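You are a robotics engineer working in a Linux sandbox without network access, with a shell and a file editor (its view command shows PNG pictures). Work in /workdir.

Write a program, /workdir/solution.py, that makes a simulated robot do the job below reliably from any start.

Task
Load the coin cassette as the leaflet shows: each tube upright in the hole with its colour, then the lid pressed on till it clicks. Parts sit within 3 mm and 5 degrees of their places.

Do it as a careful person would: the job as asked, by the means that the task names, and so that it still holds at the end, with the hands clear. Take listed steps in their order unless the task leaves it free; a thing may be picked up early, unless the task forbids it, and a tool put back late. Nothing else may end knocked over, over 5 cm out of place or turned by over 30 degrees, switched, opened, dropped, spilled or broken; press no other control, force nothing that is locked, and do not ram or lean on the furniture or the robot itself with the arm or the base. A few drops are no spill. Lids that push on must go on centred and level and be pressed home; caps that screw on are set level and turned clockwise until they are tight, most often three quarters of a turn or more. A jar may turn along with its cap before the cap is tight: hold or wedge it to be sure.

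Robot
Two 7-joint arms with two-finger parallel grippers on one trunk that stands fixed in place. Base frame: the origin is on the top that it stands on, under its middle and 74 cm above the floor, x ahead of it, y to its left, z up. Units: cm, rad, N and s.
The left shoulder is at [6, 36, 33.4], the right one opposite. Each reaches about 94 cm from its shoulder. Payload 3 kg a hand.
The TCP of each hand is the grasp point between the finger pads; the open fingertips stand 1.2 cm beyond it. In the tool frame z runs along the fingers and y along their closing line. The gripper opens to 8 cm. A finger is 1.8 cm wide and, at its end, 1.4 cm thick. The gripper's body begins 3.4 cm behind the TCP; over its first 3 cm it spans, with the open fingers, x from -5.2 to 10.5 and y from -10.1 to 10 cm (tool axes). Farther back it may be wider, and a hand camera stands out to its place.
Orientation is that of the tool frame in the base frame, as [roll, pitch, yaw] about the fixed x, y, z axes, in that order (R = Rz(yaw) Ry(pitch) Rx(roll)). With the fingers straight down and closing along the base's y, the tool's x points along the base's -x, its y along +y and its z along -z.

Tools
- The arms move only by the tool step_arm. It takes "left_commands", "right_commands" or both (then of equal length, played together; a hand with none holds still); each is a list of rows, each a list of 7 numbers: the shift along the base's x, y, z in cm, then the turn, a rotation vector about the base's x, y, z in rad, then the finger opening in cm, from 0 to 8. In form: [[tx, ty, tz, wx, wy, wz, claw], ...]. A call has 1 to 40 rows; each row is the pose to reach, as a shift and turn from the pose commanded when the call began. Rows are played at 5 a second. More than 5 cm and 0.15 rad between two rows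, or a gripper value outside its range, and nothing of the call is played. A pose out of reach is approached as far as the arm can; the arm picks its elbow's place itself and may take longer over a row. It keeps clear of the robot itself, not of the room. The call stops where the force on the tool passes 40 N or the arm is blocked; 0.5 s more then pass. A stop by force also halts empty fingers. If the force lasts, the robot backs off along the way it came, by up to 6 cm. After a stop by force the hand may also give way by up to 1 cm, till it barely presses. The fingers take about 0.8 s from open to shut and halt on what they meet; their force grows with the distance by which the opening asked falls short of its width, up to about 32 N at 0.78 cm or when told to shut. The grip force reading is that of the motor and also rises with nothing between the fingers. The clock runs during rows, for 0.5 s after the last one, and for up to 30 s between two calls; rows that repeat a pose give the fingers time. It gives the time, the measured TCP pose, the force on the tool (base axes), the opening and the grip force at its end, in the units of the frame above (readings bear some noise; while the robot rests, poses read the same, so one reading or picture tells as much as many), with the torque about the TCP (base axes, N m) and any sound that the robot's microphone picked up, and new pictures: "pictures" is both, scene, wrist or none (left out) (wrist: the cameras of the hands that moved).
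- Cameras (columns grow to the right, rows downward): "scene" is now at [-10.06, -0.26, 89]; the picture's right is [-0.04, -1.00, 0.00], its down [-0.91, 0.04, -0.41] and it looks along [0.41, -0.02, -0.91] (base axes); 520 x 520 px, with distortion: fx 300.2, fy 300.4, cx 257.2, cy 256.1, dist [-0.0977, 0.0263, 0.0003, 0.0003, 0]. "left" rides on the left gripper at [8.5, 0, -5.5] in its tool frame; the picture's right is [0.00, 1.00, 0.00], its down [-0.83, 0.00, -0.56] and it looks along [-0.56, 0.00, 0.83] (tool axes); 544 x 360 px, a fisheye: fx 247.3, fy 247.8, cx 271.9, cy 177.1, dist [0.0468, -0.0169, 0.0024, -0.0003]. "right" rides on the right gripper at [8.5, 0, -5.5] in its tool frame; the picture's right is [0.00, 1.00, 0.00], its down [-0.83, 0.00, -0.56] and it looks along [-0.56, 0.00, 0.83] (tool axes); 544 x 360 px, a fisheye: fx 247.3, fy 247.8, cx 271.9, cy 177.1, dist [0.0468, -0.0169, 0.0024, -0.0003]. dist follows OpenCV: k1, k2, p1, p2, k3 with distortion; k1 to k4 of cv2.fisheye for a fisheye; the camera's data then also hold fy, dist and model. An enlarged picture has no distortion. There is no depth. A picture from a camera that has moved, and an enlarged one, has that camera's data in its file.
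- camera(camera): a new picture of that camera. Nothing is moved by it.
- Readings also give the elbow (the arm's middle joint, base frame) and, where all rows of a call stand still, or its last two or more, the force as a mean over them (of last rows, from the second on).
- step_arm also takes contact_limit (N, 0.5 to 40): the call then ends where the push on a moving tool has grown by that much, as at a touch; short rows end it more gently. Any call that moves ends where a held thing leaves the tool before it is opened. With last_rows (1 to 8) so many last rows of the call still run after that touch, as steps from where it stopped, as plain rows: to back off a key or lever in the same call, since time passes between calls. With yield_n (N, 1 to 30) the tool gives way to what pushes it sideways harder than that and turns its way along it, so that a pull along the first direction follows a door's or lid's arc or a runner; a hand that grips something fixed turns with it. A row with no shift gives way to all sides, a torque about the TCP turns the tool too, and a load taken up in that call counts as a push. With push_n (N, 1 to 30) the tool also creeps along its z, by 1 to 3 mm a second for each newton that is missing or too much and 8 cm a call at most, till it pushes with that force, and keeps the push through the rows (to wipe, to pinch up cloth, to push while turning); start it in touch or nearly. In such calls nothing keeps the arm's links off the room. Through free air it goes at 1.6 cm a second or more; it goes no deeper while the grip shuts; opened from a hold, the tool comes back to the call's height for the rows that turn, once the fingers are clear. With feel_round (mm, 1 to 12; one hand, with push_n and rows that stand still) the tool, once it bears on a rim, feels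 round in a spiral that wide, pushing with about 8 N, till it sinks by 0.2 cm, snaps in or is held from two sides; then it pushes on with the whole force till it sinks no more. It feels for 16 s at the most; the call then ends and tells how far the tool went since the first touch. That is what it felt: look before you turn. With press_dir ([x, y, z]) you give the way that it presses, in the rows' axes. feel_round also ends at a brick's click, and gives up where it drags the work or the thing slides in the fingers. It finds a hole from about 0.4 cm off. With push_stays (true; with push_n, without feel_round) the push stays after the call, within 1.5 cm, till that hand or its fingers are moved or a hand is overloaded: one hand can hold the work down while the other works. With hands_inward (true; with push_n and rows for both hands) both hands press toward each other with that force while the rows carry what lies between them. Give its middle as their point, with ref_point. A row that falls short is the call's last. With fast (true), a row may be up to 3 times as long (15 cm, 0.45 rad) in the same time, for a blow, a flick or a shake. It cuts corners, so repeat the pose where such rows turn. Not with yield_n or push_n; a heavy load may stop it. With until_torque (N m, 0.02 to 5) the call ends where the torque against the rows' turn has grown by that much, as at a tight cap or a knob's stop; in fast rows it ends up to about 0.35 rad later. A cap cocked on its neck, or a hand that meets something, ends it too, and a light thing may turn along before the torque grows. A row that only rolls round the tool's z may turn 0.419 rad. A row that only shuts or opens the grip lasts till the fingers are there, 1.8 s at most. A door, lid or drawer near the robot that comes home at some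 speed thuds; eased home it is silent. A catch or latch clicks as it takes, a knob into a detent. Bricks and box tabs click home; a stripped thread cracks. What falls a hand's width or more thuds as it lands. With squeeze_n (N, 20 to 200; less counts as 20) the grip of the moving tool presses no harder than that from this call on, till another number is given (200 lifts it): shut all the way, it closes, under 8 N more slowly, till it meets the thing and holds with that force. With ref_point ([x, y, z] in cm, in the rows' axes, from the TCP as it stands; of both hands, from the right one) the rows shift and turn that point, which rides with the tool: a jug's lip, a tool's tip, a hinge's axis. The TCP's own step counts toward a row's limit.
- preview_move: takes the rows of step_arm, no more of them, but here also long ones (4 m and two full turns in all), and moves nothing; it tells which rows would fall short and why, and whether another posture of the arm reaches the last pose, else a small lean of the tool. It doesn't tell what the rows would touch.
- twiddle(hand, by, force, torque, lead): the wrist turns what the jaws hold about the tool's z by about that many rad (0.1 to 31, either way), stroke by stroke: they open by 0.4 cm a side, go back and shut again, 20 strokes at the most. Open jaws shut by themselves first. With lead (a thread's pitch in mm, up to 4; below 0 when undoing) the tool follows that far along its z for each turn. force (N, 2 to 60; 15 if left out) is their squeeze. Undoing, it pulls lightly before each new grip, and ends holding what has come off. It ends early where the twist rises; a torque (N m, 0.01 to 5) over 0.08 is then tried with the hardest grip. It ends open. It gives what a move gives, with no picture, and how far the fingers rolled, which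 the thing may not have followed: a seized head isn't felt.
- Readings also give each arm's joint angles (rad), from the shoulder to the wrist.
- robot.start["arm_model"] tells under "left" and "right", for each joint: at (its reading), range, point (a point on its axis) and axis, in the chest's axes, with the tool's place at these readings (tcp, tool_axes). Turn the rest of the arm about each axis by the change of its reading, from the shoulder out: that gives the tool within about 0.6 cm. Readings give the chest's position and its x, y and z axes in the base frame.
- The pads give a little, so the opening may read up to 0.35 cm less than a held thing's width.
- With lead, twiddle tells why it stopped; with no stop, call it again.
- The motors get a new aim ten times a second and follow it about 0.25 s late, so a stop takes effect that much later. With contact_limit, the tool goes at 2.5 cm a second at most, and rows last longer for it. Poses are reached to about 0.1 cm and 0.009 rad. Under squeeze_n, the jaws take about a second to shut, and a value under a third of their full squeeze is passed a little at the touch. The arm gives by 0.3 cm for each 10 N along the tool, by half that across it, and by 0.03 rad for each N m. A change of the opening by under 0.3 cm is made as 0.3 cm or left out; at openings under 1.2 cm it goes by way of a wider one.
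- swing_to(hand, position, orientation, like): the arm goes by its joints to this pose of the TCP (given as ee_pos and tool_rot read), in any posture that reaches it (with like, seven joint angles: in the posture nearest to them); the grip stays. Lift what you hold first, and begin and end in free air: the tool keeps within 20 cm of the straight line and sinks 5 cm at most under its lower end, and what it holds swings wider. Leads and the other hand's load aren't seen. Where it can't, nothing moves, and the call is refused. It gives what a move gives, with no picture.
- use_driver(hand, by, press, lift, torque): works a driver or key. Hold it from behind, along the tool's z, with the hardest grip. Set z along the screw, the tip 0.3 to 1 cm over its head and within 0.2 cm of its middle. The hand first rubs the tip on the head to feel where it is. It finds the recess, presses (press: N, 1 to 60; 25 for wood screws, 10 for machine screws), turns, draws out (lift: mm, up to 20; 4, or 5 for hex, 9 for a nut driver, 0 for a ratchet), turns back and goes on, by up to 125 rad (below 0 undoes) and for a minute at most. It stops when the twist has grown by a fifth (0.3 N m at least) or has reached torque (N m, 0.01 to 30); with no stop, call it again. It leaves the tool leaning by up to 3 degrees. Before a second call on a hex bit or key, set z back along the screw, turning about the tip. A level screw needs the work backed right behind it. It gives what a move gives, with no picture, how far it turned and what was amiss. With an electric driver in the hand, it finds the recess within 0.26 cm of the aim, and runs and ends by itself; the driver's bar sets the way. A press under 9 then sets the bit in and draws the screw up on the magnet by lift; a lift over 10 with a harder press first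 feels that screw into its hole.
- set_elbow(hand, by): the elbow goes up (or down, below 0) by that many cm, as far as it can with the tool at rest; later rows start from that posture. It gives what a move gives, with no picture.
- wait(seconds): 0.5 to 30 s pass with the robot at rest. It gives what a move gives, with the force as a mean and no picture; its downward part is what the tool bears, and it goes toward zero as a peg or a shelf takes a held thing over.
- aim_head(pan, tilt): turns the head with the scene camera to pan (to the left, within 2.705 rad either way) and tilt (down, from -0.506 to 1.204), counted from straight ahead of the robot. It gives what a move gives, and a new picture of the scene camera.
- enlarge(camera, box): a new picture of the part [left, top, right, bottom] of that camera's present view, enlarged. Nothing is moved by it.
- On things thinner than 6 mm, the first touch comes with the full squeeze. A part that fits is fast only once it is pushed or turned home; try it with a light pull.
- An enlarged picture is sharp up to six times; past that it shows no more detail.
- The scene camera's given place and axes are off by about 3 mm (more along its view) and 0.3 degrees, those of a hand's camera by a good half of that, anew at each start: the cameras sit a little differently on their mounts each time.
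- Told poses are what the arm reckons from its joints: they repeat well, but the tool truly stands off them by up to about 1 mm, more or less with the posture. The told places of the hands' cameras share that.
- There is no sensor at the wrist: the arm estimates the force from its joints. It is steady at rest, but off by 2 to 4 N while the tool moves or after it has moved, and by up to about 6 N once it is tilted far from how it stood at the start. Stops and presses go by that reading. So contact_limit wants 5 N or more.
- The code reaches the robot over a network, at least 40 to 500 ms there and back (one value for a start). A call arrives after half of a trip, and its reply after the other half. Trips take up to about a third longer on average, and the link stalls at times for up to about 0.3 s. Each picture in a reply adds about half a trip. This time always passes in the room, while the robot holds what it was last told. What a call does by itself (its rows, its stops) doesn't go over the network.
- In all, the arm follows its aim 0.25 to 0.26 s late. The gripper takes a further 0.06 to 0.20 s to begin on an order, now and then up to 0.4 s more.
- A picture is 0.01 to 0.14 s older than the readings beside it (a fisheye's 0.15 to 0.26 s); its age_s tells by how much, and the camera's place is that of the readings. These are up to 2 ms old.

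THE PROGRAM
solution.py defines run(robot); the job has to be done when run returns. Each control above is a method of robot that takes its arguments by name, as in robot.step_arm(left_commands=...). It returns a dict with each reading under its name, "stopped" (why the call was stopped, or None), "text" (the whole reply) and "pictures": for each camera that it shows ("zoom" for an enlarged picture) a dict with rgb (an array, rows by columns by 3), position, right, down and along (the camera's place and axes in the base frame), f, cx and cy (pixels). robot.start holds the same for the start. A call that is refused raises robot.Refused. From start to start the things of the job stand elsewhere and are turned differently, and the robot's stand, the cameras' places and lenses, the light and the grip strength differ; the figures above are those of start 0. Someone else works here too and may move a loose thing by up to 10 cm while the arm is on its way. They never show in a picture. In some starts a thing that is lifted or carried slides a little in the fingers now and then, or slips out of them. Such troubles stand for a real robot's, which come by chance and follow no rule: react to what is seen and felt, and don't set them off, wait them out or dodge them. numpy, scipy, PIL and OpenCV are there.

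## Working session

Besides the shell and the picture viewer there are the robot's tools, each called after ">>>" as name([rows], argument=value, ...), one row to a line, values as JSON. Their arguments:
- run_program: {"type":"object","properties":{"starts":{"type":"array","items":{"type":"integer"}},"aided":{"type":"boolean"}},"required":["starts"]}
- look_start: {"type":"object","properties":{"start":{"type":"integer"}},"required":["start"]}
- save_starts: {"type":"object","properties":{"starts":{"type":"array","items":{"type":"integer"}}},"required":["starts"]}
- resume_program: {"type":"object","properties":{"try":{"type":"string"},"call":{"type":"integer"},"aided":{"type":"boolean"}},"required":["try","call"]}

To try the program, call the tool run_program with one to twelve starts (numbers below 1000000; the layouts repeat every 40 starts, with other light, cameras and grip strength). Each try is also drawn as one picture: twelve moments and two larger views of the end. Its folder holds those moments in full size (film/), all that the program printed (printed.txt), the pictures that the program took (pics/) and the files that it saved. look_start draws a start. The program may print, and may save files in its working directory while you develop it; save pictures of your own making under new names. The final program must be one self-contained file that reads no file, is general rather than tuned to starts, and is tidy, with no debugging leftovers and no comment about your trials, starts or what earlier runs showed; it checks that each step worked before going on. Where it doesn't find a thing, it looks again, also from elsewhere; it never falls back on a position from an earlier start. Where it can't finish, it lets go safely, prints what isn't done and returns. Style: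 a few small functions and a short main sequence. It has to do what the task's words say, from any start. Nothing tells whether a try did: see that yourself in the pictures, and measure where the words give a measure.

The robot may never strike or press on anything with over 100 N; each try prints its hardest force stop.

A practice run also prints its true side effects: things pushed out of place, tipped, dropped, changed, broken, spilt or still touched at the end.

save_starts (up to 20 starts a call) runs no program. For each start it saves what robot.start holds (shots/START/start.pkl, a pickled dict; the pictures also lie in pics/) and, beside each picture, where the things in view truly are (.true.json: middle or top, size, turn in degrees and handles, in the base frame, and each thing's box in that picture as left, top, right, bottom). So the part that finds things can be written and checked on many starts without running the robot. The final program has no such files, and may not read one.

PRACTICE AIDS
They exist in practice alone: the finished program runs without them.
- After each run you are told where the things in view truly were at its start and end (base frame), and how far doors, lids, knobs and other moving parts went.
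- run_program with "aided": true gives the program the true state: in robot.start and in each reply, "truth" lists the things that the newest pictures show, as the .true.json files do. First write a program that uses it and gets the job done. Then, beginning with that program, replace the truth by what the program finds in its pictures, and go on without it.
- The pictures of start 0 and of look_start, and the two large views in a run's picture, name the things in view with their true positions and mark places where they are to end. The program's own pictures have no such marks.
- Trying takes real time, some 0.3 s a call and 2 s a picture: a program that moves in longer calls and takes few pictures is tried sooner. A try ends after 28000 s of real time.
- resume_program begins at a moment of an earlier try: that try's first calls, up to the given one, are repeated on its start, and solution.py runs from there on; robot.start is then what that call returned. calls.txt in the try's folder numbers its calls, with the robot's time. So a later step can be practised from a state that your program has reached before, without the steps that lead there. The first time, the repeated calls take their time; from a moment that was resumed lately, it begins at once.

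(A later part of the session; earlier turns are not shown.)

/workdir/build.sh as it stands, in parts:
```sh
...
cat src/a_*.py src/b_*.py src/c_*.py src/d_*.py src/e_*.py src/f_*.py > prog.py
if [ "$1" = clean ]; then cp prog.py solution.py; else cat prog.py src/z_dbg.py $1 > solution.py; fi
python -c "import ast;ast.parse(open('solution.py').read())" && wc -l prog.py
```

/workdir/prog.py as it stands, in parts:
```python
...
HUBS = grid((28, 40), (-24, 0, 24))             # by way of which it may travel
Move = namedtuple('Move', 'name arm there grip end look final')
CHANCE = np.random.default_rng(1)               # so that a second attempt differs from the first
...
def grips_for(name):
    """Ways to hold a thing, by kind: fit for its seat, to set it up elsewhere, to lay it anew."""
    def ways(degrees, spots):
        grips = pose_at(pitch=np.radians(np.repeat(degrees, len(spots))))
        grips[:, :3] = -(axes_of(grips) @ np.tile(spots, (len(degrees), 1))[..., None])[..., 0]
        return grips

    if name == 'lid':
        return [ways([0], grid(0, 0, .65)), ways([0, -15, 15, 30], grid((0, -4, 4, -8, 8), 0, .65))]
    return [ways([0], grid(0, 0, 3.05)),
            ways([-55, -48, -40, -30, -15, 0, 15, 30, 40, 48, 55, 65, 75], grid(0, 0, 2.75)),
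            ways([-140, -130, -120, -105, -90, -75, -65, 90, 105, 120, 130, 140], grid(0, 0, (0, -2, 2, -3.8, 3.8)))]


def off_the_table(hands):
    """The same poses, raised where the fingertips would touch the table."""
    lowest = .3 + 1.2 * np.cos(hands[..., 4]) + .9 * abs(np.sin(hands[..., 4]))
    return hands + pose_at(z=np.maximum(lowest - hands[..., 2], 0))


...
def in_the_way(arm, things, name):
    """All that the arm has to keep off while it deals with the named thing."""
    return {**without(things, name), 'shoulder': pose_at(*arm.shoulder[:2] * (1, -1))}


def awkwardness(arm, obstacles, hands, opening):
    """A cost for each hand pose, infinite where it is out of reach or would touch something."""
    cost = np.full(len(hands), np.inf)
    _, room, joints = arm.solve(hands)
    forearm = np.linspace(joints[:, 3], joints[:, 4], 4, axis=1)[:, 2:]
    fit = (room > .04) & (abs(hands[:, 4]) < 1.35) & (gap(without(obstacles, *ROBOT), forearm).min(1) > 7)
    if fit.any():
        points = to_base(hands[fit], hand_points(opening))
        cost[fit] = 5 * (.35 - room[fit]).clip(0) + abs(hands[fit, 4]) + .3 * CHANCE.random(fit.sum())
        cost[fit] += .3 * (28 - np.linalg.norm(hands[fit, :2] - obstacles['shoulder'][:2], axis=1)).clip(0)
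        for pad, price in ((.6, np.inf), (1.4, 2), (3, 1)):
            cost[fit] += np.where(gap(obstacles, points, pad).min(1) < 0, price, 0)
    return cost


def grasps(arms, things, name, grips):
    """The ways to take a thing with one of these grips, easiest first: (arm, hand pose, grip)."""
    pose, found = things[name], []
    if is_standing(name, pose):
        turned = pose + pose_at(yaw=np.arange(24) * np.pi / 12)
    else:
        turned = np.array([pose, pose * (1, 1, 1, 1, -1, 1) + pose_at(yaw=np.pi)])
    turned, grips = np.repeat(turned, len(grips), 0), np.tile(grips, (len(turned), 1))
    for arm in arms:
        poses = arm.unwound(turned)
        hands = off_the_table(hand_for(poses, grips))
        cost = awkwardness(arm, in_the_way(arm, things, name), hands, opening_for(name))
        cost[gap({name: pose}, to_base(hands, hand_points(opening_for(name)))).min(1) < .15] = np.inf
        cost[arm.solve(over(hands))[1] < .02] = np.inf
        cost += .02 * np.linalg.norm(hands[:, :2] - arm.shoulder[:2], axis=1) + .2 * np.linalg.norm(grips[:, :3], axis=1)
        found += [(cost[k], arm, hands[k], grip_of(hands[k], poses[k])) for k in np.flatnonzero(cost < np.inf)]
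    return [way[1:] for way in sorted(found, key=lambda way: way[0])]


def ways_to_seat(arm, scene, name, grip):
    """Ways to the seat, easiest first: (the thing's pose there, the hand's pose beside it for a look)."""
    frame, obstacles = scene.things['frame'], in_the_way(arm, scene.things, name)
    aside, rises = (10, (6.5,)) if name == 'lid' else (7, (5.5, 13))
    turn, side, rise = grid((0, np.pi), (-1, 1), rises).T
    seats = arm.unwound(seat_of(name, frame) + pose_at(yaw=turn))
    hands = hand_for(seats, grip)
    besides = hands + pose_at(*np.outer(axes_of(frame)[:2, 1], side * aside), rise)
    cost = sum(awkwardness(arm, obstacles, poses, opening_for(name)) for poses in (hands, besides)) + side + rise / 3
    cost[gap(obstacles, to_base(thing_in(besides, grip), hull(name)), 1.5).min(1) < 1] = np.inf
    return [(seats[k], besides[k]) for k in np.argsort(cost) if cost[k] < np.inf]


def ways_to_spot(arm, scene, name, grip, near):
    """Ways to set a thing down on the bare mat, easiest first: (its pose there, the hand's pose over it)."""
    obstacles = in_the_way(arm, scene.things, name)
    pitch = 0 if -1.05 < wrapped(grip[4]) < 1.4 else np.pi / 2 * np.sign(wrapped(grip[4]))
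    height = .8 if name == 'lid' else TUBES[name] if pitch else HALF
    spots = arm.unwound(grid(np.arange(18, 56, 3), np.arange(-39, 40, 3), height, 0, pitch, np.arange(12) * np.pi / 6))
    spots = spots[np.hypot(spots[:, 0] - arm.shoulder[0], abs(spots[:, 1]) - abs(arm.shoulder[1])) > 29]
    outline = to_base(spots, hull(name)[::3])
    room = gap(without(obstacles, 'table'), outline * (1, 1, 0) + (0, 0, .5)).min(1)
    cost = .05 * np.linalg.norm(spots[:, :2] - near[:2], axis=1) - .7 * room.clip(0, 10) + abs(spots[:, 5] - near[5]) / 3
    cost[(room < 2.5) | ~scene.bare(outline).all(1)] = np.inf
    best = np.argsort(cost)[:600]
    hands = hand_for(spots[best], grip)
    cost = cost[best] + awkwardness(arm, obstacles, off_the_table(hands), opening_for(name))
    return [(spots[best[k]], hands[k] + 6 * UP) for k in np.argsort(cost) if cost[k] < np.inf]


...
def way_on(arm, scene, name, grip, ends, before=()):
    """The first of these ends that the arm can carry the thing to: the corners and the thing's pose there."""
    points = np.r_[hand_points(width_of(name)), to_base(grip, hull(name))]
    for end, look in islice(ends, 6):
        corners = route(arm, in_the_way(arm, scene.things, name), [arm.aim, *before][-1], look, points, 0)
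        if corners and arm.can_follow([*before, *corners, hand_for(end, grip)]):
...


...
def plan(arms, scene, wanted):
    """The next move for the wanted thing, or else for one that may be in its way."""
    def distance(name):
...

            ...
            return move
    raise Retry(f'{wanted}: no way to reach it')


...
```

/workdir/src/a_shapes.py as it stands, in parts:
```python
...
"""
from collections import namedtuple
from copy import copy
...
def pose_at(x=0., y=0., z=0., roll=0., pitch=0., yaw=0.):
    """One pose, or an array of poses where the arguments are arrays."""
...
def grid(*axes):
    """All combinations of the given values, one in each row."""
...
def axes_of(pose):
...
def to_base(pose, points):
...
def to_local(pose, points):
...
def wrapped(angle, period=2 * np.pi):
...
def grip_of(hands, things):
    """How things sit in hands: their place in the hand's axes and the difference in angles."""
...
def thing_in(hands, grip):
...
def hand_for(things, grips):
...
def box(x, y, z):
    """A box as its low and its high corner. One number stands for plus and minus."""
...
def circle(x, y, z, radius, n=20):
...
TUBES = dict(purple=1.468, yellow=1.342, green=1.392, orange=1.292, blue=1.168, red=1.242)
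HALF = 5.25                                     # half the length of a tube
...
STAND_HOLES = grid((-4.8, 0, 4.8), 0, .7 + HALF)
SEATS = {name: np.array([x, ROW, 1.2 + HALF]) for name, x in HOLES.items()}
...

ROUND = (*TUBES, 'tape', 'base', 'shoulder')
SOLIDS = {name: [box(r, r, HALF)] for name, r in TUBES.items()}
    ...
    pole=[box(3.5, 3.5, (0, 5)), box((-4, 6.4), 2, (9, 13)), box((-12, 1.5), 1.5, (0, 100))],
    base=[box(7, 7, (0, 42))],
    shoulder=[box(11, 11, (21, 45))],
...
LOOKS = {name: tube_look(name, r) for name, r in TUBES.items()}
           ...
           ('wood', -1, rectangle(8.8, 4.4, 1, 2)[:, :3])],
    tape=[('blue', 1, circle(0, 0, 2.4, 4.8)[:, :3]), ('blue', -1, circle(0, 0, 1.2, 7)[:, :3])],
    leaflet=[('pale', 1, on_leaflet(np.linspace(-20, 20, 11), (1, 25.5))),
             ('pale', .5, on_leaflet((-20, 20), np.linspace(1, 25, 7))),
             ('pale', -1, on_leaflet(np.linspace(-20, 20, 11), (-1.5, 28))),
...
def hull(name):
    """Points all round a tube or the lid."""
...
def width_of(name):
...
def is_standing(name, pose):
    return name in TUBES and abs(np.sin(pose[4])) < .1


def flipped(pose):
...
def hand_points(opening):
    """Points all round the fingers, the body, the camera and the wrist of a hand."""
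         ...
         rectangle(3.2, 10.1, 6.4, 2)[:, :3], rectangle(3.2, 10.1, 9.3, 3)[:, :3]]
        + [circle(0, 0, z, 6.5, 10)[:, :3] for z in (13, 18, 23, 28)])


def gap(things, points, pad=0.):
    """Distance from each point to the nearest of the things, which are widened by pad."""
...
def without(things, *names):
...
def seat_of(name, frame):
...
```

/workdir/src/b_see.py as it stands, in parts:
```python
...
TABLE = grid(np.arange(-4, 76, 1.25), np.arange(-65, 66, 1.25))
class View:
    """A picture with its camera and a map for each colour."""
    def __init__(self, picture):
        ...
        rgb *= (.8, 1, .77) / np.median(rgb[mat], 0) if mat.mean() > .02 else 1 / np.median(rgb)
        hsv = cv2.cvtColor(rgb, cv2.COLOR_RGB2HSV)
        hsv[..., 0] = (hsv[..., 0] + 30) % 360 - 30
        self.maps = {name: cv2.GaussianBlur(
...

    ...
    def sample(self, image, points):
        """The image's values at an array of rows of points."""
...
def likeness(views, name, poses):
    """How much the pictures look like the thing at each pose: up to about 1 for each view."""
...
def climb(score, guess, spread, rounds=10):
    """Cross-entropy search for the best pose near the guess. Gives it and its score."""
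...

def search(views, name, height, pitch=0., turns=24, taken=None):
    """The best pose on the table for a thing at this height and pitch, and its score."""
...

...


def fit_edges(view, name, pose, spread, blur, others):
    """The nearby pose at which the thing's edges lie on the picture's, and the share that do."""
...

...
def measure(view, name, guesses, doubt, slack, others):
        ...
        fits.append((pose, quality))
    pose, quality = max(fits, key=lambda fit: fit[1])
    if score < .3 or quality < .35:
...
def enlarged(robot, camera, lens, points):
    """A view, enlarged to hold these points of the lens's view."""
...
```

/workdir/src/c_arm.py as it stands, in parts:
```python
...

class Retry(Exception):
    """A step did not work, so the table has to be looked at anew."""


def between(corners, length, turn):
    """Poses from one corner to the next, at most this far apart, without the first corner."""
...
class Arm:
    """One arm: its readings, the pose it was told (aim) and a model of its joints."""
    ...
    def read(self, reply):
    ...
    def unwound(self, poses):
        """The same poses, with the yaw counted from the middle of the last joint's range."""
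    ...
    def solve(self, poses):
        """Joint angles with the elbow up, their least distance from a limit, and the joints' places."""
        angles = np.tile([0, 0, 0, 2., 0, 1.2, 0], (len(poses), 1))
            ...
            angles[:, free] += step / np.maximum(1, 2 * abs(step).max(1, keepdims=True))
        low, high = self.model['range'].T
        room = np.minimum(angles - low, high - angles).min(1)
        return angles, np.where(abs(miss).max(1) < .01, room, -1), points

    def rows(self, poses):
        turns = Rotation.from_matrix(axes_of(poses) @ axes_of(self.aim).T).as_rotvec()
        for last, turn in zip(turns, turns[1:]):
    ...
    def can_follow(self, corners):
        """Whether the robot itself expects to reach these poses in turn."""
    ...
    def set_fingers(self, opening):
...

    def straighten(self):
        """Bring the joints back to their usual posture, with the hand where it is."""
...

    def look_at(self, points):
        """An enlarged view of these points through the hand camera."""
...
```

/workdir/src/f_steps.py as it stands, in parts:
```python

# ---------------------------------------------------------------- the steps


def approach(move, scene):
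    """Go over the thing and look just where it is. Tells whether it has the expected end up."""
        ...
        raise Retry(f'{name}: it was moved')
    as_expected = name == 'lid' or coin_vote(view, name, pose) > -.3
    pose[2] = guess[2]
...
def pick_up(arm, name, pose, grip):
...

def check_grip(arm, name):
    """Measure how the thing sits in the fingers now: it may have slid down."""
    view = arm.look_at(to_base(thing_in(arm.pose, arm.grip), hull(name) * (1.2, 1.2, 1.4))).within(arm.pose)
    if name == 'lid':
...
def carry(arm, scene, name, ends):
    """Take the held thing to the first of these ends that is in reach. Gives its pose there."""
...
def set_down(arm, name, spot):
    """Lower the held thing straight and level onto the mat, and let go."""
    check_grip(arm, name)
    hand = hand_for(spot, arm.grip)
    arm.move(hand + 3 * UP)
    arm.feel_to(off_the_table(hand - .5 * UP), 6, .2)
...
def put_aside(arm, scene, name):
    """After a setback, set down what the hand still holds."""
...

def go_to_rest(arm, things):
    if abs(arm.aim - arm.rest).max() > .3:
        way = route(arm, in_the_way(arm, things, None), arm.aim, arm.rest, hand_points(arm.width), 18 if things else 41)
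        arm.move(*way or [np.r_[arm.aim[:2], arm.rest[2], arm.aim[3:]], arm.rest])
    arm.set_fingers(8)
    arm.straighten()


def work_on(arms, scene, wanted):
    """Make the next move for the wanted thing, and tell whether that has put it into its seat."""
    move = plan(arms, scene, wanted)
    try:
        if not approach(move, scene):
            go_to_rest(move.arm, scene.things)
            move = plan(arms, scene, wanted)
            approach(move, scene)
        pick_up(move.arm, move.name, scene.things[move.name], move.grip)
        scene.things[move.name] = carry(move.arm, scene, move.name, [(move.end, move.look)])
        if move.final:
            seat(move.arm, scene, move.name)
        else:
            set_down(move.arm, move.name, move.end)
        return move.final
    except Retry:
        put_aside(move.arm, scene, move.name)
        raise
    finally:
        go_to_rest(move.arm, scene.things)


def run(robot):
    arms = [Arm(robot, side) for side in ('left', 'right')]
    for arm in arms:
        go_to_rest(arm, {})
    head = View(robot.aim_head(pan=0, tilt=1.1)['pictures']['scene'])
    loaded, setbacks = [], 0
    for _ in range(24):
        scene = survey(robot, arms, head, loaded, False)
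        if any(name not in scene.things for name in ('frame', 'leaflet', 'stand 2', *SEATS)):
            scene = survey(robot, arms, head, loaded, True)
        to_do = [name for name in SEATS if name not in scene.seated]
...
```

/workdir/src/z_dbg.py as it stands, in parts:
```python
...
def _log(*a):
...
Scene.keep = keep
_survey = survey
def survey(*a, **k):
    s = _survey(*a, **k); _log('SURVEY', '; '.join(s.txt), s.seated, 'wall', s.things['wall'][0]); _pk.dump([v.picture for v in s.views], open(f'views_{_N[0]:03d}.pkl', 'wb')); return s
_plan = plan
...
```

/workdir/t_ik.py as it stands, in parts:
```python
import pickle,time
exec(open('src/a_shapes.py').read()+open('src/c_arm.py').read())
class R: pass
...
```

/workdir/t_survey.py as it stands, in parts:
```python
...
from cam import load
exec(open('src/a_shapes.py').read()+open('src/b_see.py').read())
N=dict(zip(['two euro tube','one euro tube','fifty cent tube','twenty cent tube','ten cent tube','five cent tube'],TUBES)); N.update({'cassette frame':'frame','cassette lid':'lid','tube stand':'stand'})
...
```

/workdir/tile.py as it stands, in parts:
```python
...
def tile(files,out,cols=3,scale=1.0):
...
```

View /workdir/v/a.png

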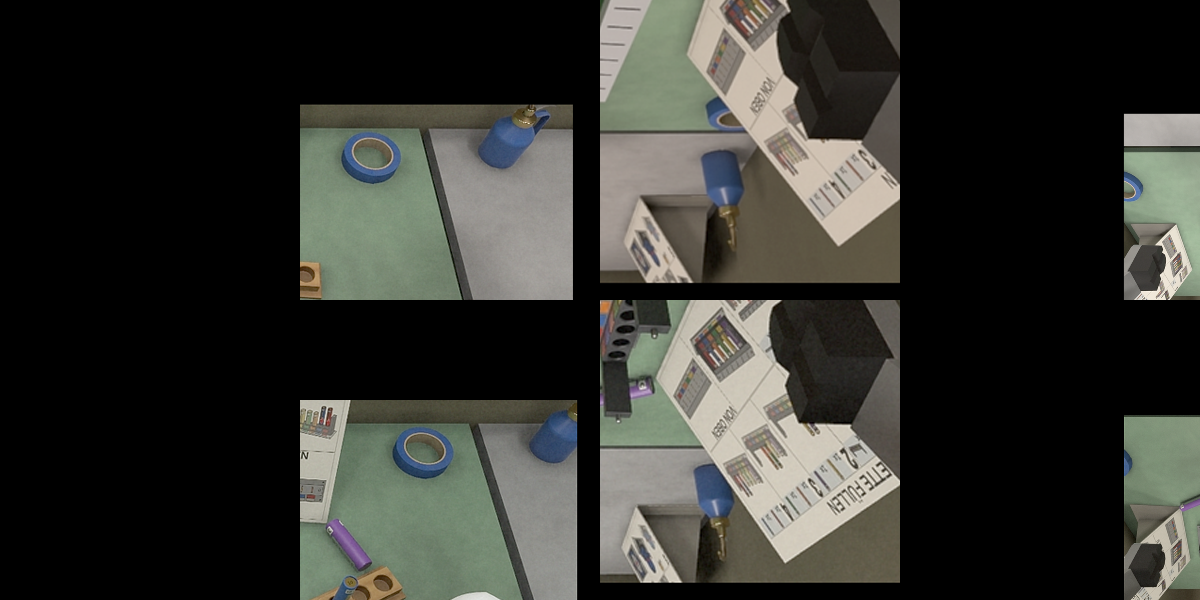

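```bash
cd /workdir && cp -r src src_v1
python - <<'E'
import re
def sub(f,a,b):
    s=open(f).read(); assert s.count(a)==1,(f,a,s.count(a)); open(f,'w').write(s.replace(a,b))
f='src/a_shapes.py'
sub(f,"""    tape=[('blue', 1, circle(0, 0, 2.4, 4.8)[:, :3]), ('blue', -1, circle(0, 0, 1.2, 7)[:, :3])],""",
"""    tape=[('blue', 1, circle(0, 0, 2.4, 4.8)[:, :3]),
          ('blue', -1, circle(0, 0, 2.4, 2)[:, :3]),
          ('blue', -.5, circle(0, 0, 1.2, 7)[:, :3])],""")
sub(f,"base=[box(7, 7, (0, 42))],","base=[box(7.5, 7.5, (0, 42))],")
sub(f,"+ [circle(0, 0, z, 6.5, 10)[:, :3] for z in (13, 18, 23, 28)])","+ [circle(0, 0, z, 6.5, 14)[:, :3] for z in np.arange(11, 30, 3)])")
sub(f,"""    return name in TUBES and abs(np.sin(pose[4])) < .1""","""    return name in TUBES and abs(pose[4]) < .1""")
f='src/b_see.py'
sub(f,"""        hsv = cv2.cvtColor(rgb, cv2.COLOR_RGB2HSV)
""","""        self.tint = np.log(rgb) - np.log(rgb).mean(2, keepdims=True)
        hsv = cv2.cvtColor(rgb, cv2.COLOR_RGB2HSV)
""")
s=open(f).read(); a=s.index('def search('); b=s.index('def fit_edges')
s=s[:a]+'''def search(views, name, taken, height=0., pitch=0., turns=24, play=0.):
    """The best free pose for a thing at this height and pitch, give or take its play, and its score."""
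    def score(poses):
        return likeness(views, name, poses) - (gap(taken, to_base(poses, core)).min(1) < .7)

    core = grid(0, 0, (-4.2, 0, 4.2) if name in TUBES else 0)
    colour, _, points = LOOKS[name][0]
    cells = np.c_[TABLE, np.full(len(TABLE), height + points[..., 2].mean())]
    hits = sum(view.colour(colour, cells[None])[0] for view in views)
    seeds = TABLE[hits >= min(.3, np.sort(hits)[-4])][:5000]
    poses = pose_at(*seeds.T[..., None], height, 0, pitch, np.arange(turns) * 2 * np.pi / turns).reshape(-1, 6)
    first = np.concatenate([score(part) for part in np.array_split(poses, len(poses) // 4000 + 1)])
    spread = pose_at(.7, .7, yaw=.08 * (turns > 1)) + play
    return best_of(climb(score, poses[k], spread, 8) for k in np.argsort(first)[-4:])


def best_of(found):
    return max(found, key=lambda pose_score: pose_score[1])


'''+s[b:]
s=s.replace("pose, quality = max(fits, key=lambda fit: fit[1])","pose, quality = best_of(fits)")
open(f,'w').write(s)

f='src/c_arm.py'
sub(f,'''        """Joint angles with the elbow up, their least distance from a limit, and the joints' places."""''','''        """Joint angles with the elbow up, their least distance from a limit, and points in the forearm."""''')
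sub(f,"""        low, high = self.model['range'].T
        room = np.minimum(angles - low, high - angles).min(1)
        return angles, np.where(abs(miss).max(1) < .01, room, -1), points
""","""        low, high = self.model['range'].T
        room = np.minimum(np.minimum(angles - low, high - angles).min(1), angles[:, 3] - STRETCHED)
        elbow, wrist, fork = points[:, 3], points[:, 4], 5 * axes[:, 5]
        forearm = np.stack([(elbow + wrist) / 2, (elbow + 3 * wrist) / 4, wrist + fork, wrist - fork], 1)
        return angles, np.where(abs(miss).max(1) < .01, room, -1), forearm
""")
sub(f,'''

class Retry(Exception):''','''
STRETCHED = .8                                  # the elbow's angle, under which it is not to go


class Retry(Exception):''')
s=open(f).read(); a=s.index('    def straighten('); b=s.index('    def look_at')
s=s[:a]+'''    def swing_to_rest(self):
        """Bring the hand to its rest and the joints to their usual posture there."""
        usual = self.solve(self.rest[None])[0][0]
        if abs(self.angles - usual).max() > .25 or abs(self.aim - self.rest).max() > .3:
            try:
                reply = self.robot.swing_to(hand=self.side, position=self.rest[:3].tolist(), like=usual.tolist(),
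                                            orientation=wrapped(self.rest[3:] + (np.pi, 0, 0)).tolist())
            except self.robot.Refused:
                return
            self.aim = self.rest
            if self.read(reply)['stopped']:
                self.aim = self.pose

'''+s[b:]
open(f,'w').write(s)
E
cat > src/d_scene.py <<'E'


# ---------------------------------------------------------------- the table

UP = pose_at(z=1)
ROBOT = {'pole': pose_at(), 'base 1': pose_at(6, 36), 'base 2': pose_at(6, -36)}
FIXTURES = ('frame', 36, 1), ('leaflet', 24, .8), ('tape', 1, .6), ('stand 1', 24, .8), ('stand 2', 24, .8)


def coin_vote(view, name, pose):
    """Above 0 where a tube's label, which is next to its coin, shows at its z end."""
    r, eye = TUBES[name], to_local(pose, view.eye)
    angles = np.arctan2(eye[1], eye[0]) + np.linspace(-1.25, 1.25, 14)
    bands = [[(r * np.cos(a), r * np.sin(a), z) for a in angles] for z in (-4.6, -4.35, -4.1, -2, 0, 2, 4.1, 4.35, 4.6)]
    tints = view.sample(view.tint, to_base(pose, np.array(bands)))
    own = np.median(tints[3:6], (0, 1))
    coloured = (tints @ own / (own @ own + .01)).clip(0, 1).mean(1)
    return coloured[:3].mean() - coloured[6:].mean()


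class Scene:
    """The poses of the things that a set of views shows. Those named as loaded were felt to go home."""

    def __init__(self, views, loaded):
        self.views, self.loaded, self.things, self.seated = views, loaded, {}, []
        for name, turns, least in FIXTURES:
            self.keep(name, *search(views, name.split()[0], self.things, turns=turns), least)
        self.fixtures = dict(self.things)
        for name in SEATS:
            self.keep(name, *self.find(name), .8 if name == 'lid' else .5)
        mat = TABLE[self.bare(TABLE[None])[0]]
        self.things.update(ROBOT, table=pose_at(), wall=pose_at(np.percentile(mat[:, 0], 99) + 3))

    def keep(self, name, pose, score, least):
        if score > least:
            self.things[name] = pose

    def having(self, name, pose):
        """The scene as it will be with one thing moved."""
        scene = copy(self)
        scene.things = {**self.things, name: pose}
        return scene

    def bare(self, points):
        """Whether some view shows the bare mat at each of these rows of points."""
        return np.max([view.colour('mat', points[..., :2] @ np.eye(2, 3)) for view in self.views], 0) > .6

    def near(self, name, pose):
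        return climb(lambda poses: likeness(self.views, name, poses), pose, pose_at(.15, .15), 6)

    def find_at_rest(self, name):
        """The best pose of a thing on the mat or in a stand, and its score."""
        if name == 'lid':
            return search(self.views, name, self.fixtures, .8, 0, 36)
        holes = [hole for stand, pose in self.fixtures.items() if 'stand' in stand for hole in to_base(pose, STAND_HOLES)]
        return best_of([search(self.views, name, self.fixtures, HALF, 0, 1),
                        search(self.views, name, self.fixtures, TUBES[name], np.pi / 2)]
                       + [self.near(name, pose_at(*hole)) for hole in holes])

    def find_askew(self, name):
        """The best pose of a thing that leans or lies on another, and its score less a handicap."""
        rests = grid((3, 6, 9, 13), (0, .4) if name == 'lid' else (.3, .9, 1.5))
        pose, score = best_of(search(self.views, name, self.fixtures, *rest, play=pose_at(z=1, pitch=.15)) for rest in rests)
        return pose, score - .4

    def find(self, name):
        """The pose of a tube or the lid, and its score."""
        seat = seat_of(name, self.fixtures['frame']) if 'frame' in self.fixtures else None
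        at_seat = -1 if seat is None else self.near(name, seat)[1] + .7 * (name in self.loaded)
        pose, score = self.find_at_rest(name)
        if max(score, at_seat) < 1.6:
            pose, score = best_of([(pose, score), self.find_askew(name)])
        if seat is not None and (at_seat > max(score, .5) or name in TUBES and 'lid' in self.loaded):
            if name in TUBES or name in self.loaded:
                self.seated.append(name)
            return seat, np.inf
        if name in TUBES and abs(pose[4]) > 1 and sum(coin_vote(view, name, pose) for view in self.views) < 0:
            pose = flipped(pose)
        return pose, score


def survey(robot, arms, head, loaded):
    """Look over the table from the head and the resting hands, and from more places if something is missing."""
    views = [enlarged(robot, 'scene', head, grid((-2, 62), (-10 * arm.sign, 54 * arm.sign), 0)) for arm in arms]
    views += [arm.look_at(grid((2, 58), (40 * arm.sign, -5 * arm.sign), 0)) for arm in arms]
    scene = Scene(views, loaded)
    if all(name in scene.things for name in ('frame', 'leaflet', 'stand 2', *SEATS)):
        return scene
    for arm in arms:
        for lookout in (pose_at(4, -38 * arm.sign), pose_at(10, -20 * arm.sign, pitch=.5)):
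            arm.move(arm.rest + lookout)
            views.append(View(robot.camera(camera=arm.side)['pictures'][arm.side]))
        arm.move(arm.rest)
    return Scene(views, loaded)
E
cat > src/e_plan.py <<'E'


# ---------------------------------------------------------------- planning

LOOK_HEIGHT = 14                                # of the TCP over a thing, before it is grasped
LEVELS = np.array([8, 12, 15, 18, 23, 32, 41])  # at which the TCP may travel
HUBS = grid((22, 32, 44), (-40, -24, -8, 8, 24, 40))        # by way of which it may travel
Move = namedtuple('Move', 'name arm there grip end look final')
CHANCE = np.random.default_rng(1)               # so that a second attempt differs from the first


def opening_for(name):
    return width_of(name) + 2.4


def grips_for(name):
    """Ways to hold a thing, by kind: fit for its seat, to set it up elsewhere, to lay it anew."""
    def ways(degrees, spots):
        grips = pose_at(pitch=np.radians(np.repeat(degrees, len(spots))))
        grips[:, :3] = -(axes_of(grips) @ np.tile(spots, (len(degrees), 1))[..., None])[..., 0]
        return grips

    if name == 'lid':
        along = grid((0, -4, 4, -8, 8), 0, .65)
        return [ways([0], along[:1]), ways([0, -15, 15, 30], along), ways([-45, -30, 45], along)]
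    return [ways([0], grid(0, 0, 3.05)),
            ways([-55, -48, -40, -30, -15, 0, 15, 30, 40, 48, 55, 65, 75], grid(0, 0, 2.75)),
            ways([-140, -130, -120, -105, -90, -75, -65, 90, 105, 120, 130, 140], grid(0, 0, (0, -2, 2, -3.8, 3.8)))]


def off_the_table(hands):
    """The same poses, raised where the fingertips would touch the table."""
    lowest = .3 + 1.2 * np.cos(hands[..., 4]) + .9 * abs(np.sin(hands[..., 4]))
    return hands + pose_at(z=np.maximum(lowest - hands[..., 2], 0))


def over(hands):
    return hands + pose_at(z=np.maximum(LOOK_HEIGHT - hands[..., 2], 5.5))


def in_the_way(arm, things, name=None):
    """All that the arm has to keep off while it deals with the named thing."""
    return {**without(things, name), 'shoulder': pose_at(*arm.shoulder[:2] * (1, -1))}


def joint_room(arm, obstacles, hands):
    """How far the joints are from a limit at each hand pose: below 0 if out of reach or the forearm would touch."""
    _, room, forearm = arm.solve(hands)
    return np.where(gap(without(obstacles, *ROBOT), forearm).min(1) > 6.5, room, -1)


def awkwardness(arm, obstacles, hands, opening):
    """A cost for each hand pose, infinite where it is out of reach or would touch something."""
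    cost, room = np.full(len(hands), np.inf), joint_room(arm, obstacles, hands)
    fit = (room > .04) & (abs(hands[:, 4]) < 1.35)
    if fit.any():
        points = to_base(hands[fit], hand_points(opening))
        cost[fit] = 5 * (.35 - room[fit]).clip(0) + abs(hands[fit, 4]) + .3 * CHANCE.random(fit.sum())
        cost[fit] += .3 * (28 - np.linalg.norm(hands[fit, :2] - obstacles['shoulder'][:2], axis=1)).clip(0)
        for pad, price in ((.6, np.inf), (1.4, 2), (3, 1)):
            cost[fit] += np.where(gap(obstacles, points, pad).min(1) < 0, price, 0)
    return cost


def grasps(arms, things, name, grips):
    """The ways to take a thing with one of these grips, easiest first: (arm, hand pose, grip)."""
    pose, found = things[name], []
    if is_standing(name, pose):
        turned = pose * (1, 1, 1, 0, 0, 0) + pose_at(yaw=np.arange(24) * np.pi / 12)
    else:
        turned = np.array([pose, pose * (1, 1, 1, -1, -1, 1) + pose_at(yaw=np.pi)])
    turned, grips = np.repeat(turned, len(grips), 0), np.tile(grips, (len(turned), 1))
    for arm in arms:
        poses = arm.unwound(turned)
        hands = off_the_table(hand_for(poses, grips))
        cost = awkwardness(arm, in_the_way(arm, things, name), hands, opening_for(name))
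        cost[gap({name: pose}, to_base(hands, hand_points(opening_for(name)))).min(1) < .15] = np.inf
        cost[arm.solve(over(hands))[1] < .02] = np.inf
        cost += .02 * np.linalg.norm(hands[:, :2] - arm.shoulder[:2], axis=1) + .2 * np.linalg.norm(grips[:, :3], axis=1)
        found += [(cost[k], arm, hands[k], grip_of(hands[k], poses[k])) for k in np.flatnonzero(cost < np.inf)]
    return [way[1:] for way in sorted(found, key=lambda way: way[0])]


def ways_to_seat(arm, scene, name, grip):
    """Ways to the seat, easiest first: (the thing's pose there, the hand's pose beside it for a look)."""
    frame, obstacles = scene.things['frame'], in_the_way(arm, scene.things, name)
    aside, rises = (10, (6.5,)) if name == 'lid' else (7, (5.5, 13))
    turn, side, rise = grid((0, np.pi), (-1, 1), rises).T
    seats = arm.unwound(seat_of(name, frame) + pose_at(yaw=turn))
    hands = hand_for(seats, grip)
    besides = hands + pose_at(*np.outer(axes_of(frame)[:2, 1], side * aside), rise)
    cost = sum(awkwardness(arm, obstacles, poses, opening_for(name)) for poses in (hands, besides)) + side + rise / 3
    cost[gap(obstacles, to_base(thing_in(besides, grip), hull(name)), 1.5).min(1) < 1] = np.inf
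    return [(seats[k], besides[k]) for k in np.argsort(cost) if cost[k] < np.inf]


def ways_to_spot(arm, scene, name, grip, near):
    """Ways to set a thing down on the bare mat, easiest first: (its pose there, the hand's pose over it)."""
    obstacles = in_the_way(arm, scene.things, name)
    pitch = 0 if -1.05 < wrapped(grip[4]) < 1.4 else np.pi / 2 * np.sign(wrapped(grip[4]))
    height = .8 if name == 'lid' else TUBES[name] if pitch else HALF
    spots = arm.unwound(grid(np.arange(18, 56, 3), np.arange(-45, 46, 3), height, 0, pitch, np.arange(12) * np.pi / 6))
    spots = spots[np.hypot(spots[:, 0] - arm.shoulder[0], abs(spots[:, 1]) - abs(arm.shoulder[1])) > 31]
    outline = to_base(spots, hull(name)[::3])
    room = gap(without(obstacles, 'table'), outline * (1, 1, 0) + (0, 0, .5)).min(1)
    cost = sum(.05 * np.linalg.norm(spots[:, :2] - end[:2], axis=1) for end in (near, scene.things['frame']))
    cost += abs(spots[:, 5] - near[5]) / 3 - .7 * room.clip(0, 10)
    cost[(room < 2.5) | ~scene.bare(outline).all(1)] = np.inf
    best = np.argsort(cost)[:900]
    hands = hand_for(spots[best], grip)
    cost = cost[best] + awkwardness(arm, obstacles, off_the_table(hands), opening_for(name))
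    return [(spots[best[k]], hands[k] + 6 * UP) for k in np.argsort(cost) if cost[k] < np.inf]


def clear_routes(arm, obstacles, points, start, goal, lowest):
    """Ways up, across and down to the goal on which the hand's points stay clear, low and short ones first."""
    def clear(poses, pad):
        swept = to_base(poses, points)
        return np.minimum(gap(obstacles, swept, pad), gap(obstacles, swept - (0, 0, 2), pad)).min(1) > 0

    def tops(pose, pad):
        """The pose raised to each level, or else to the nearest level that will do."""
        poses = pose + pose_at(z=(LEVELS.clip(lowest) - pose[2]).clip(0))
        fit = np.flatnonzero((np.minimum.accumulate(joint_room(arm, obstacles, poses)) > .01) & clear(poses, pad))
        return {level: tuple(poses[fit[abs(fit - level).argmin()]]) for level in range(len(LEVELS)) if len(fit)}.values()

    def length(way):
        return np.linalg.norm(np.diff([start, *way, goal], axis=0)[:, :3] * (1, 1, 2), axis=1).sum() + 8 * len(way)

    for pad in (1.4, .5):
        ways = [list(ends) for ends in np.array(sorted(set(zip(tops(start, pad), tops(goal, pad)))))]
        ways += [[a, np.r_[hub, max(a[2], b[2]), (a + b)[3:] / 2], b] for a, b in ways for hub in HUBS]
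        for way in sorted(ways, key=length):
            if all(clear(between(way, step, step / 13), pad).all() for step in (12, 2)) \
                    and joint_room(arm, obstacles, between(way, 4, .25)).min() > .01:
                yield way + [goal]


def route(arm, obstacles, points, goal, lowest=0, before=(), after=()):
    """The corners of a clear way to the goal that the arm can follow between those before and after, or None."""
    ways = clear_routes(arm, obstacles, points, [arm.aim, *before][-1], goal, lowest)
    return next((way for way in islice(ways, 0, 9, 4) if arm.can_follow([*before, *way, *after])), None)


def way_on(arm, scene, name, grip, ends, before=()):
    """The first of these ends that the arm can carry the thing to: the corners and the thing's pose there."""
    points = np.r_[hand_points(width_of(name)), to_base(grip, hull(name))]
    for end, look in islice(ends, 5):
        corners = route(arm, in_the_way(arm, scene.things, name), points, look, 0, before, [hand_for(end, grip)])
        if corners:
            return corners, end
    return None


def moves_for(takers, scene, name, kinds, tries):
    """The moves that bring a thing nearer to its seat, by these kinds of grip and the arms that may use them."""
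    def helps(spot, kind):
        return any(moves_for(takers, scene.having(name, spot), name, range(kind), 3))

    for kind in kinds:
        found = grasps(takers[kind], scene.things, name, grips_for(name)[kind])
        for arm, hand, grip in (found[:6] + found[6::3])[:tries]:
            there = route(arm, in_the_way(arm, scene.things), hand_points(opening_for(name)), over(hand), 18, (), [hand])
            if not there:
                continue
            ends = ways_to_seat(arm, scene, name, grip) if kind == 0 else (
                way for way in ways_to_spot(arm, scene, name, grip, hand)[:120:4] if helps(way[0], kind))
            way = way_on(arm, scene, name, grip, ends, there + [hand])
            if way:
                yield Move(name, arm, there, grip, way[1], way[0][-1], kind == 0)


def plan(arms, scene, wanted):
    """The next move for the wanted thing, or else for one that may be in its way."""
    def distance(name):
        return np.linalg.norm((scene.things[name] - scene.things[wanted])[:2])

    for name in ('frame', wanted):
        if name not in scene.things:
            raise Retry(f'{name}: not to be seen')
    loose = [name for name in SEATS if name in scene.things and name not in scene.seated and distance(name) < 20]
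    for name in sorted(loose, key=distance):
        upright = grips_for(name)[0][0]
        seaters = [arm for arm in arms if way_on(arm, scene, name, upright, ways_to_seat(arm, scene, name, upright))]
        for move in moves_for([seaters, arms, arms], scene, name, range(name != wanted, 3 * bool(seaters)), 24):
            return move
    raise Retry(f'{wanted}: no way to reach it')
E
python - <<'E'
def sub(f,a,b):
    s=open(f).read(); assert s.count(a)==1,(f,a,s.count(a)); open(f,'w').write(s.replace(a,b))
f='src/f_steps.py'
sub(f,"as_expected = name == 'lid' or coin_vote(view, name, pose) > -.3","as_expected = name == 'lid' or abs(pose[4]) < 1 or coin_vote(view, name, pose) > -.04")
sub(f,'''    check_grip(arm, name)
    hand = hand_for(spot, arm.grip)
''','''    hand = hand_for(spot, arm.grip)
''')
s=open(f).read(); a=s.index('def go_to_rest(')
s=s[:a]+'''def go_to_rest(arm, things):
    """Take the empty hand to the side of the table."""
    if abs(arm.aim - arm.rest).max() > .3:
        way = route(arm, in_the_way(arm, things), hand_points(arm.width), arm.rest, 18 if things else 41)
        try:
            arm.move(*way or [np.r_[arm.aim[:2], arm.rest[2], arm.aim[3:]]])
        except Retry as setback:
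            print(setback)
        arm.set_fingers(8)
    arm.swing_to_rest()


def work_on(arms, scene, wanted):
    """Make the next move for the wanted thing, and tell whether that has put it into its seat."""
    move = plan(arms, scene, wanted)
    try:
        if not approach(move, scene):
            go_to_rest(move.arm, scene.things)
            move = plan(arms, scene, wanted)
            approach(move, scene)
        pick_up(move.arm, move.name, scene.things[move.name], move.grip)
        scene.things[move.name] = carry(move.arm, scene, move.name, [(move.end, move.look)])
        if move.final:
            seat(move.arm, scene, move.name)
        else:
            set_down(move.arm, move.name, move.end)
        return move.final
    except Retry:
        put_aside(move.arm, scene, move.name)
        raise


def run(robot):
    arms = [Arm(robot, side) for side in ('left', 'right')]
    head = View(robot.aim_head(pan=0, tilt=1.1)['pictures']['scene'])
    things, loaded, to_do, attempts = {}, [], list(SEATS), Counter()
    while to_do and attempts[to_do[0]] <= PATIENCE:
        for arm in arms:
            go_to_rest(arm, things)
        attempts[to_do[0]] += 1
        try:
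            scene = survey(robot, arms, head, loaded)
            things, to_do = scene.things, [name for name in SEATS if name not in scene.seated]
            if to_do and attempts[to_do[0]] <= PATIENCE and work_on(arms, scene, to_do[0]):
                loaded.append(to_do[0])
        except Retry as setback:
            print(setback)
    print('not done: ' + ', '.join(to_do) if to_do else 'done')
'''
s=s.replace('''the steps

''','''the steps

PATIENCE = 14                                   # attempts for each thing
''',1)
open(f,'w').write(s)
sub('src/a_shapes.py','from collections import namedtuple','from collections import Counter, namedtuple')
sub('src/z_dbg.py',"""_survey = survey
def survey(*a, **k):
    s = _survey(*a, **k); _log('SURVEY', '; '.join(s.txt), s.seated, 'wall', s.things['wall'][0]); _pk.dump([v.picture for v in s.views], open(f'views_{_N[0]:03d}.pkl', 'wb')); return s""",
"""_sinit = Scene.__init__
def sinit(s, *a):
    _sinit(s, *a); _log('SURVEY', len(s.views), '; '.join(s.txt), s.seated, 'wall', s.things['wall'][0]); _pk.dump([v.picture for v in s.views], open(f'views_{_N[0]:03d}.pkl', 'wb'))
    _pk.dump((s.things, s.bare(grid(np.arange(-10, 80.1, 1), np.arange(-70, 70.1, 1))[None])[0].reshape(91, 141), s.seated), open(f'scene_{_N[0]:03d}.pkl', 'wb'))
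Scene.__init__ = sinit""")
E
./build.sh && export OMP_NUM_THREADS=1 && (timeout 560 python t_plan.py 0 2 4 5 6 7 9 11 > v/p1.txt 2>&1 & timeout 560 python t_plan.py 13 14 15 23 24 25 27 29 > v/p2.txt 2>&1; wait; cat v/p1.txt v/p2.txt)
```

```text
986 prog.py
0: pRz15 yRz15 gRz18(g65 [ 12 -25]>[ 42 -33]) gRz15 oLz15 bLz15 rLz15 lLz20  4s
2: pRz23 yRz15 gRz23 oRz18 bLz15 rRz15 lLz20  4s
4: pRz15 rLz15(g0 [43 21]>[54 36]) oLz15(g0 [41 17]>[45 42]) yLz18(g-90 [51 13]>[21 -6]) yRz18(g-55 [21 -6]>[ 45 -45]) yRz23 gRz15 oLz15 bLz23 rLz15 lLz8(g-15 [13 -4]>[18 -6]) lLz20  15s
4f: pRz15 rLz15(g0 [43 21]>[48 39]) oLz15(g0 [41 17]>[39 45]) yLz8(g90 [51 13]>[54 18]) yLz14(g75 [54 18]>[54 18]) yLz15 gRz15 oLz18 bLz23 rLz18 lLz8(g-15 [13 -4]>[18 -6]) lLz20  14s
5: pLz15 yRz14(g0 [28 17]>[27 12]) yLz18 gLz15 oRz15(g0 [10  7]>[27 12]) oLz15 bRz32(g75 [ 22 -34]>[27 12]) bRz23 rRz22 lLz20  10s
6: pRz14(g65 [ 22 -36]>[ 36 -45]) pRz15 yRz15 gRz14(g75 [ 17 -45]>[ 36 -45]) gRz15 oRz15 bRz15 rRz15 lLz20  5s
7: pRz18(g75 [ 20 -33]>[18 -3]) pLz15 yLz15 gRz14(g0 [ 42 -38]>[39 -3]) gLz15 oLz15 bLz23 rLz15 lRz8(g0 [24 12]>[18  6]) lLz20  6s
9: pLz18(g-40 [ 18 -28]>[ 36 -45]) pRz18 yLz14(g75 [25 31]>[54 24]) yLz15 gLz15 oRz15 bRz15 rRz15 lRz20  6s
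11: pLz15 yRz15 gRz23 oRz15 bLz15 rRz15 lLz20  3s
13: pRz8(g90 [ 44 -30]>[ 48 -42]) pRz14(g75 [ 48 -42]>[ 51 -39]) pRz15 yRz15 gRz14(g75 [ 10 -24]>[24  3]) gRz15 oRz15 bLz15 rRz15 lLz20  7s
13f: pRz15(g-90 [ 44 -30]>[24  6]) pLz14(g75 [24  6]>[27  6]) pRz15 yRz15 gRz14(g75 [ 10 -24]>[27  3]) gRz15 oRz15 bLz15 rRz15 lLz20  7s
14: pLz41(g75 [ 26 -21]>[ 42 -36]) pRz15 yLz23 gLz15 oRz15 bRz15 rRz15 lRz20  5s
14f: pLz18(g90 [ 26 -21]>[54 39]) pLz14(g75 [54 39]>[51 39]) pLz15 yLz23 gLz15 oRz15 bRz15 rRz15 lRz20  7s
15: pRz15 yRz15 gRz14(g48 [ 26 -51]>[ 39 -39]) gRz15 oRz15 bRz15(g75 [ 21 -32]>[ 39 -36]) bRz15 rRz18 lLz20  6s
23: pRz23(g75 [ 25 -35]>[ 51 -45]) pRz15 yLz15 gRz23(g-48 [ 19 -39]>[42 18]) gLz18 oRz18 bLz15 rRz15 lLz20  7s
24: pRz23 yRz32(g-55 [ 8 12]>[36 21]) yRz15 gRz15 oRz15 bLz18 rRz23 lLz20  5s
24f: pRz23 yRz32(g120 [ 8 12]>[36 21]) yLz14(g75 [36 21]>[45 21]) yLz15 gRz15 oRz15 bLz18 rRz23 lLz20  8s
25: pRz23 yLz14(g75 [18 27]>[36 24]) yRz15 gRz14(g-40 [ 27 -44]>[ 48 -36]) gRz15 oRz15 bLz15 rRz15 lRz23(g30 [ 21 -22]>[48 30]) lLz20  8s
25f: pRz23 yLz14(g75 [18 27]>[36 24]) yRz15 gRz8(g140 [ 27 -44]>[ 48 -39]) gRz14(g-55 [ 48 -39]>[ 48 -36]) gRz15 oRz15 bLz15 rRz15 lLz23(g0 [ 21 -22]>[54 30]) lLz20  11s
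27: pLz18 yRz15 gRz15(g75 [ 20 -45]>[ 45 -45]) gRz15 oLz15 bRz23(g40 [ 33 -39]>[39 30]) bLz18 rLz15 lLz20  7s
29: pRz23(g65 [ 12 -22]>[ 51 -45]) pRz23 yRz15 gRz15 oLz15 bRz14(g75 [ 18 -35]>[ 36 -45]) bRz18 rLz23 lLz20  7s
```

```bash
cd /workdir && export OMP_NUM_THREADS=1 && timeout 100 python top.py 0 4 5 6 9 13 14 23 29
```

```text
(no output)
```

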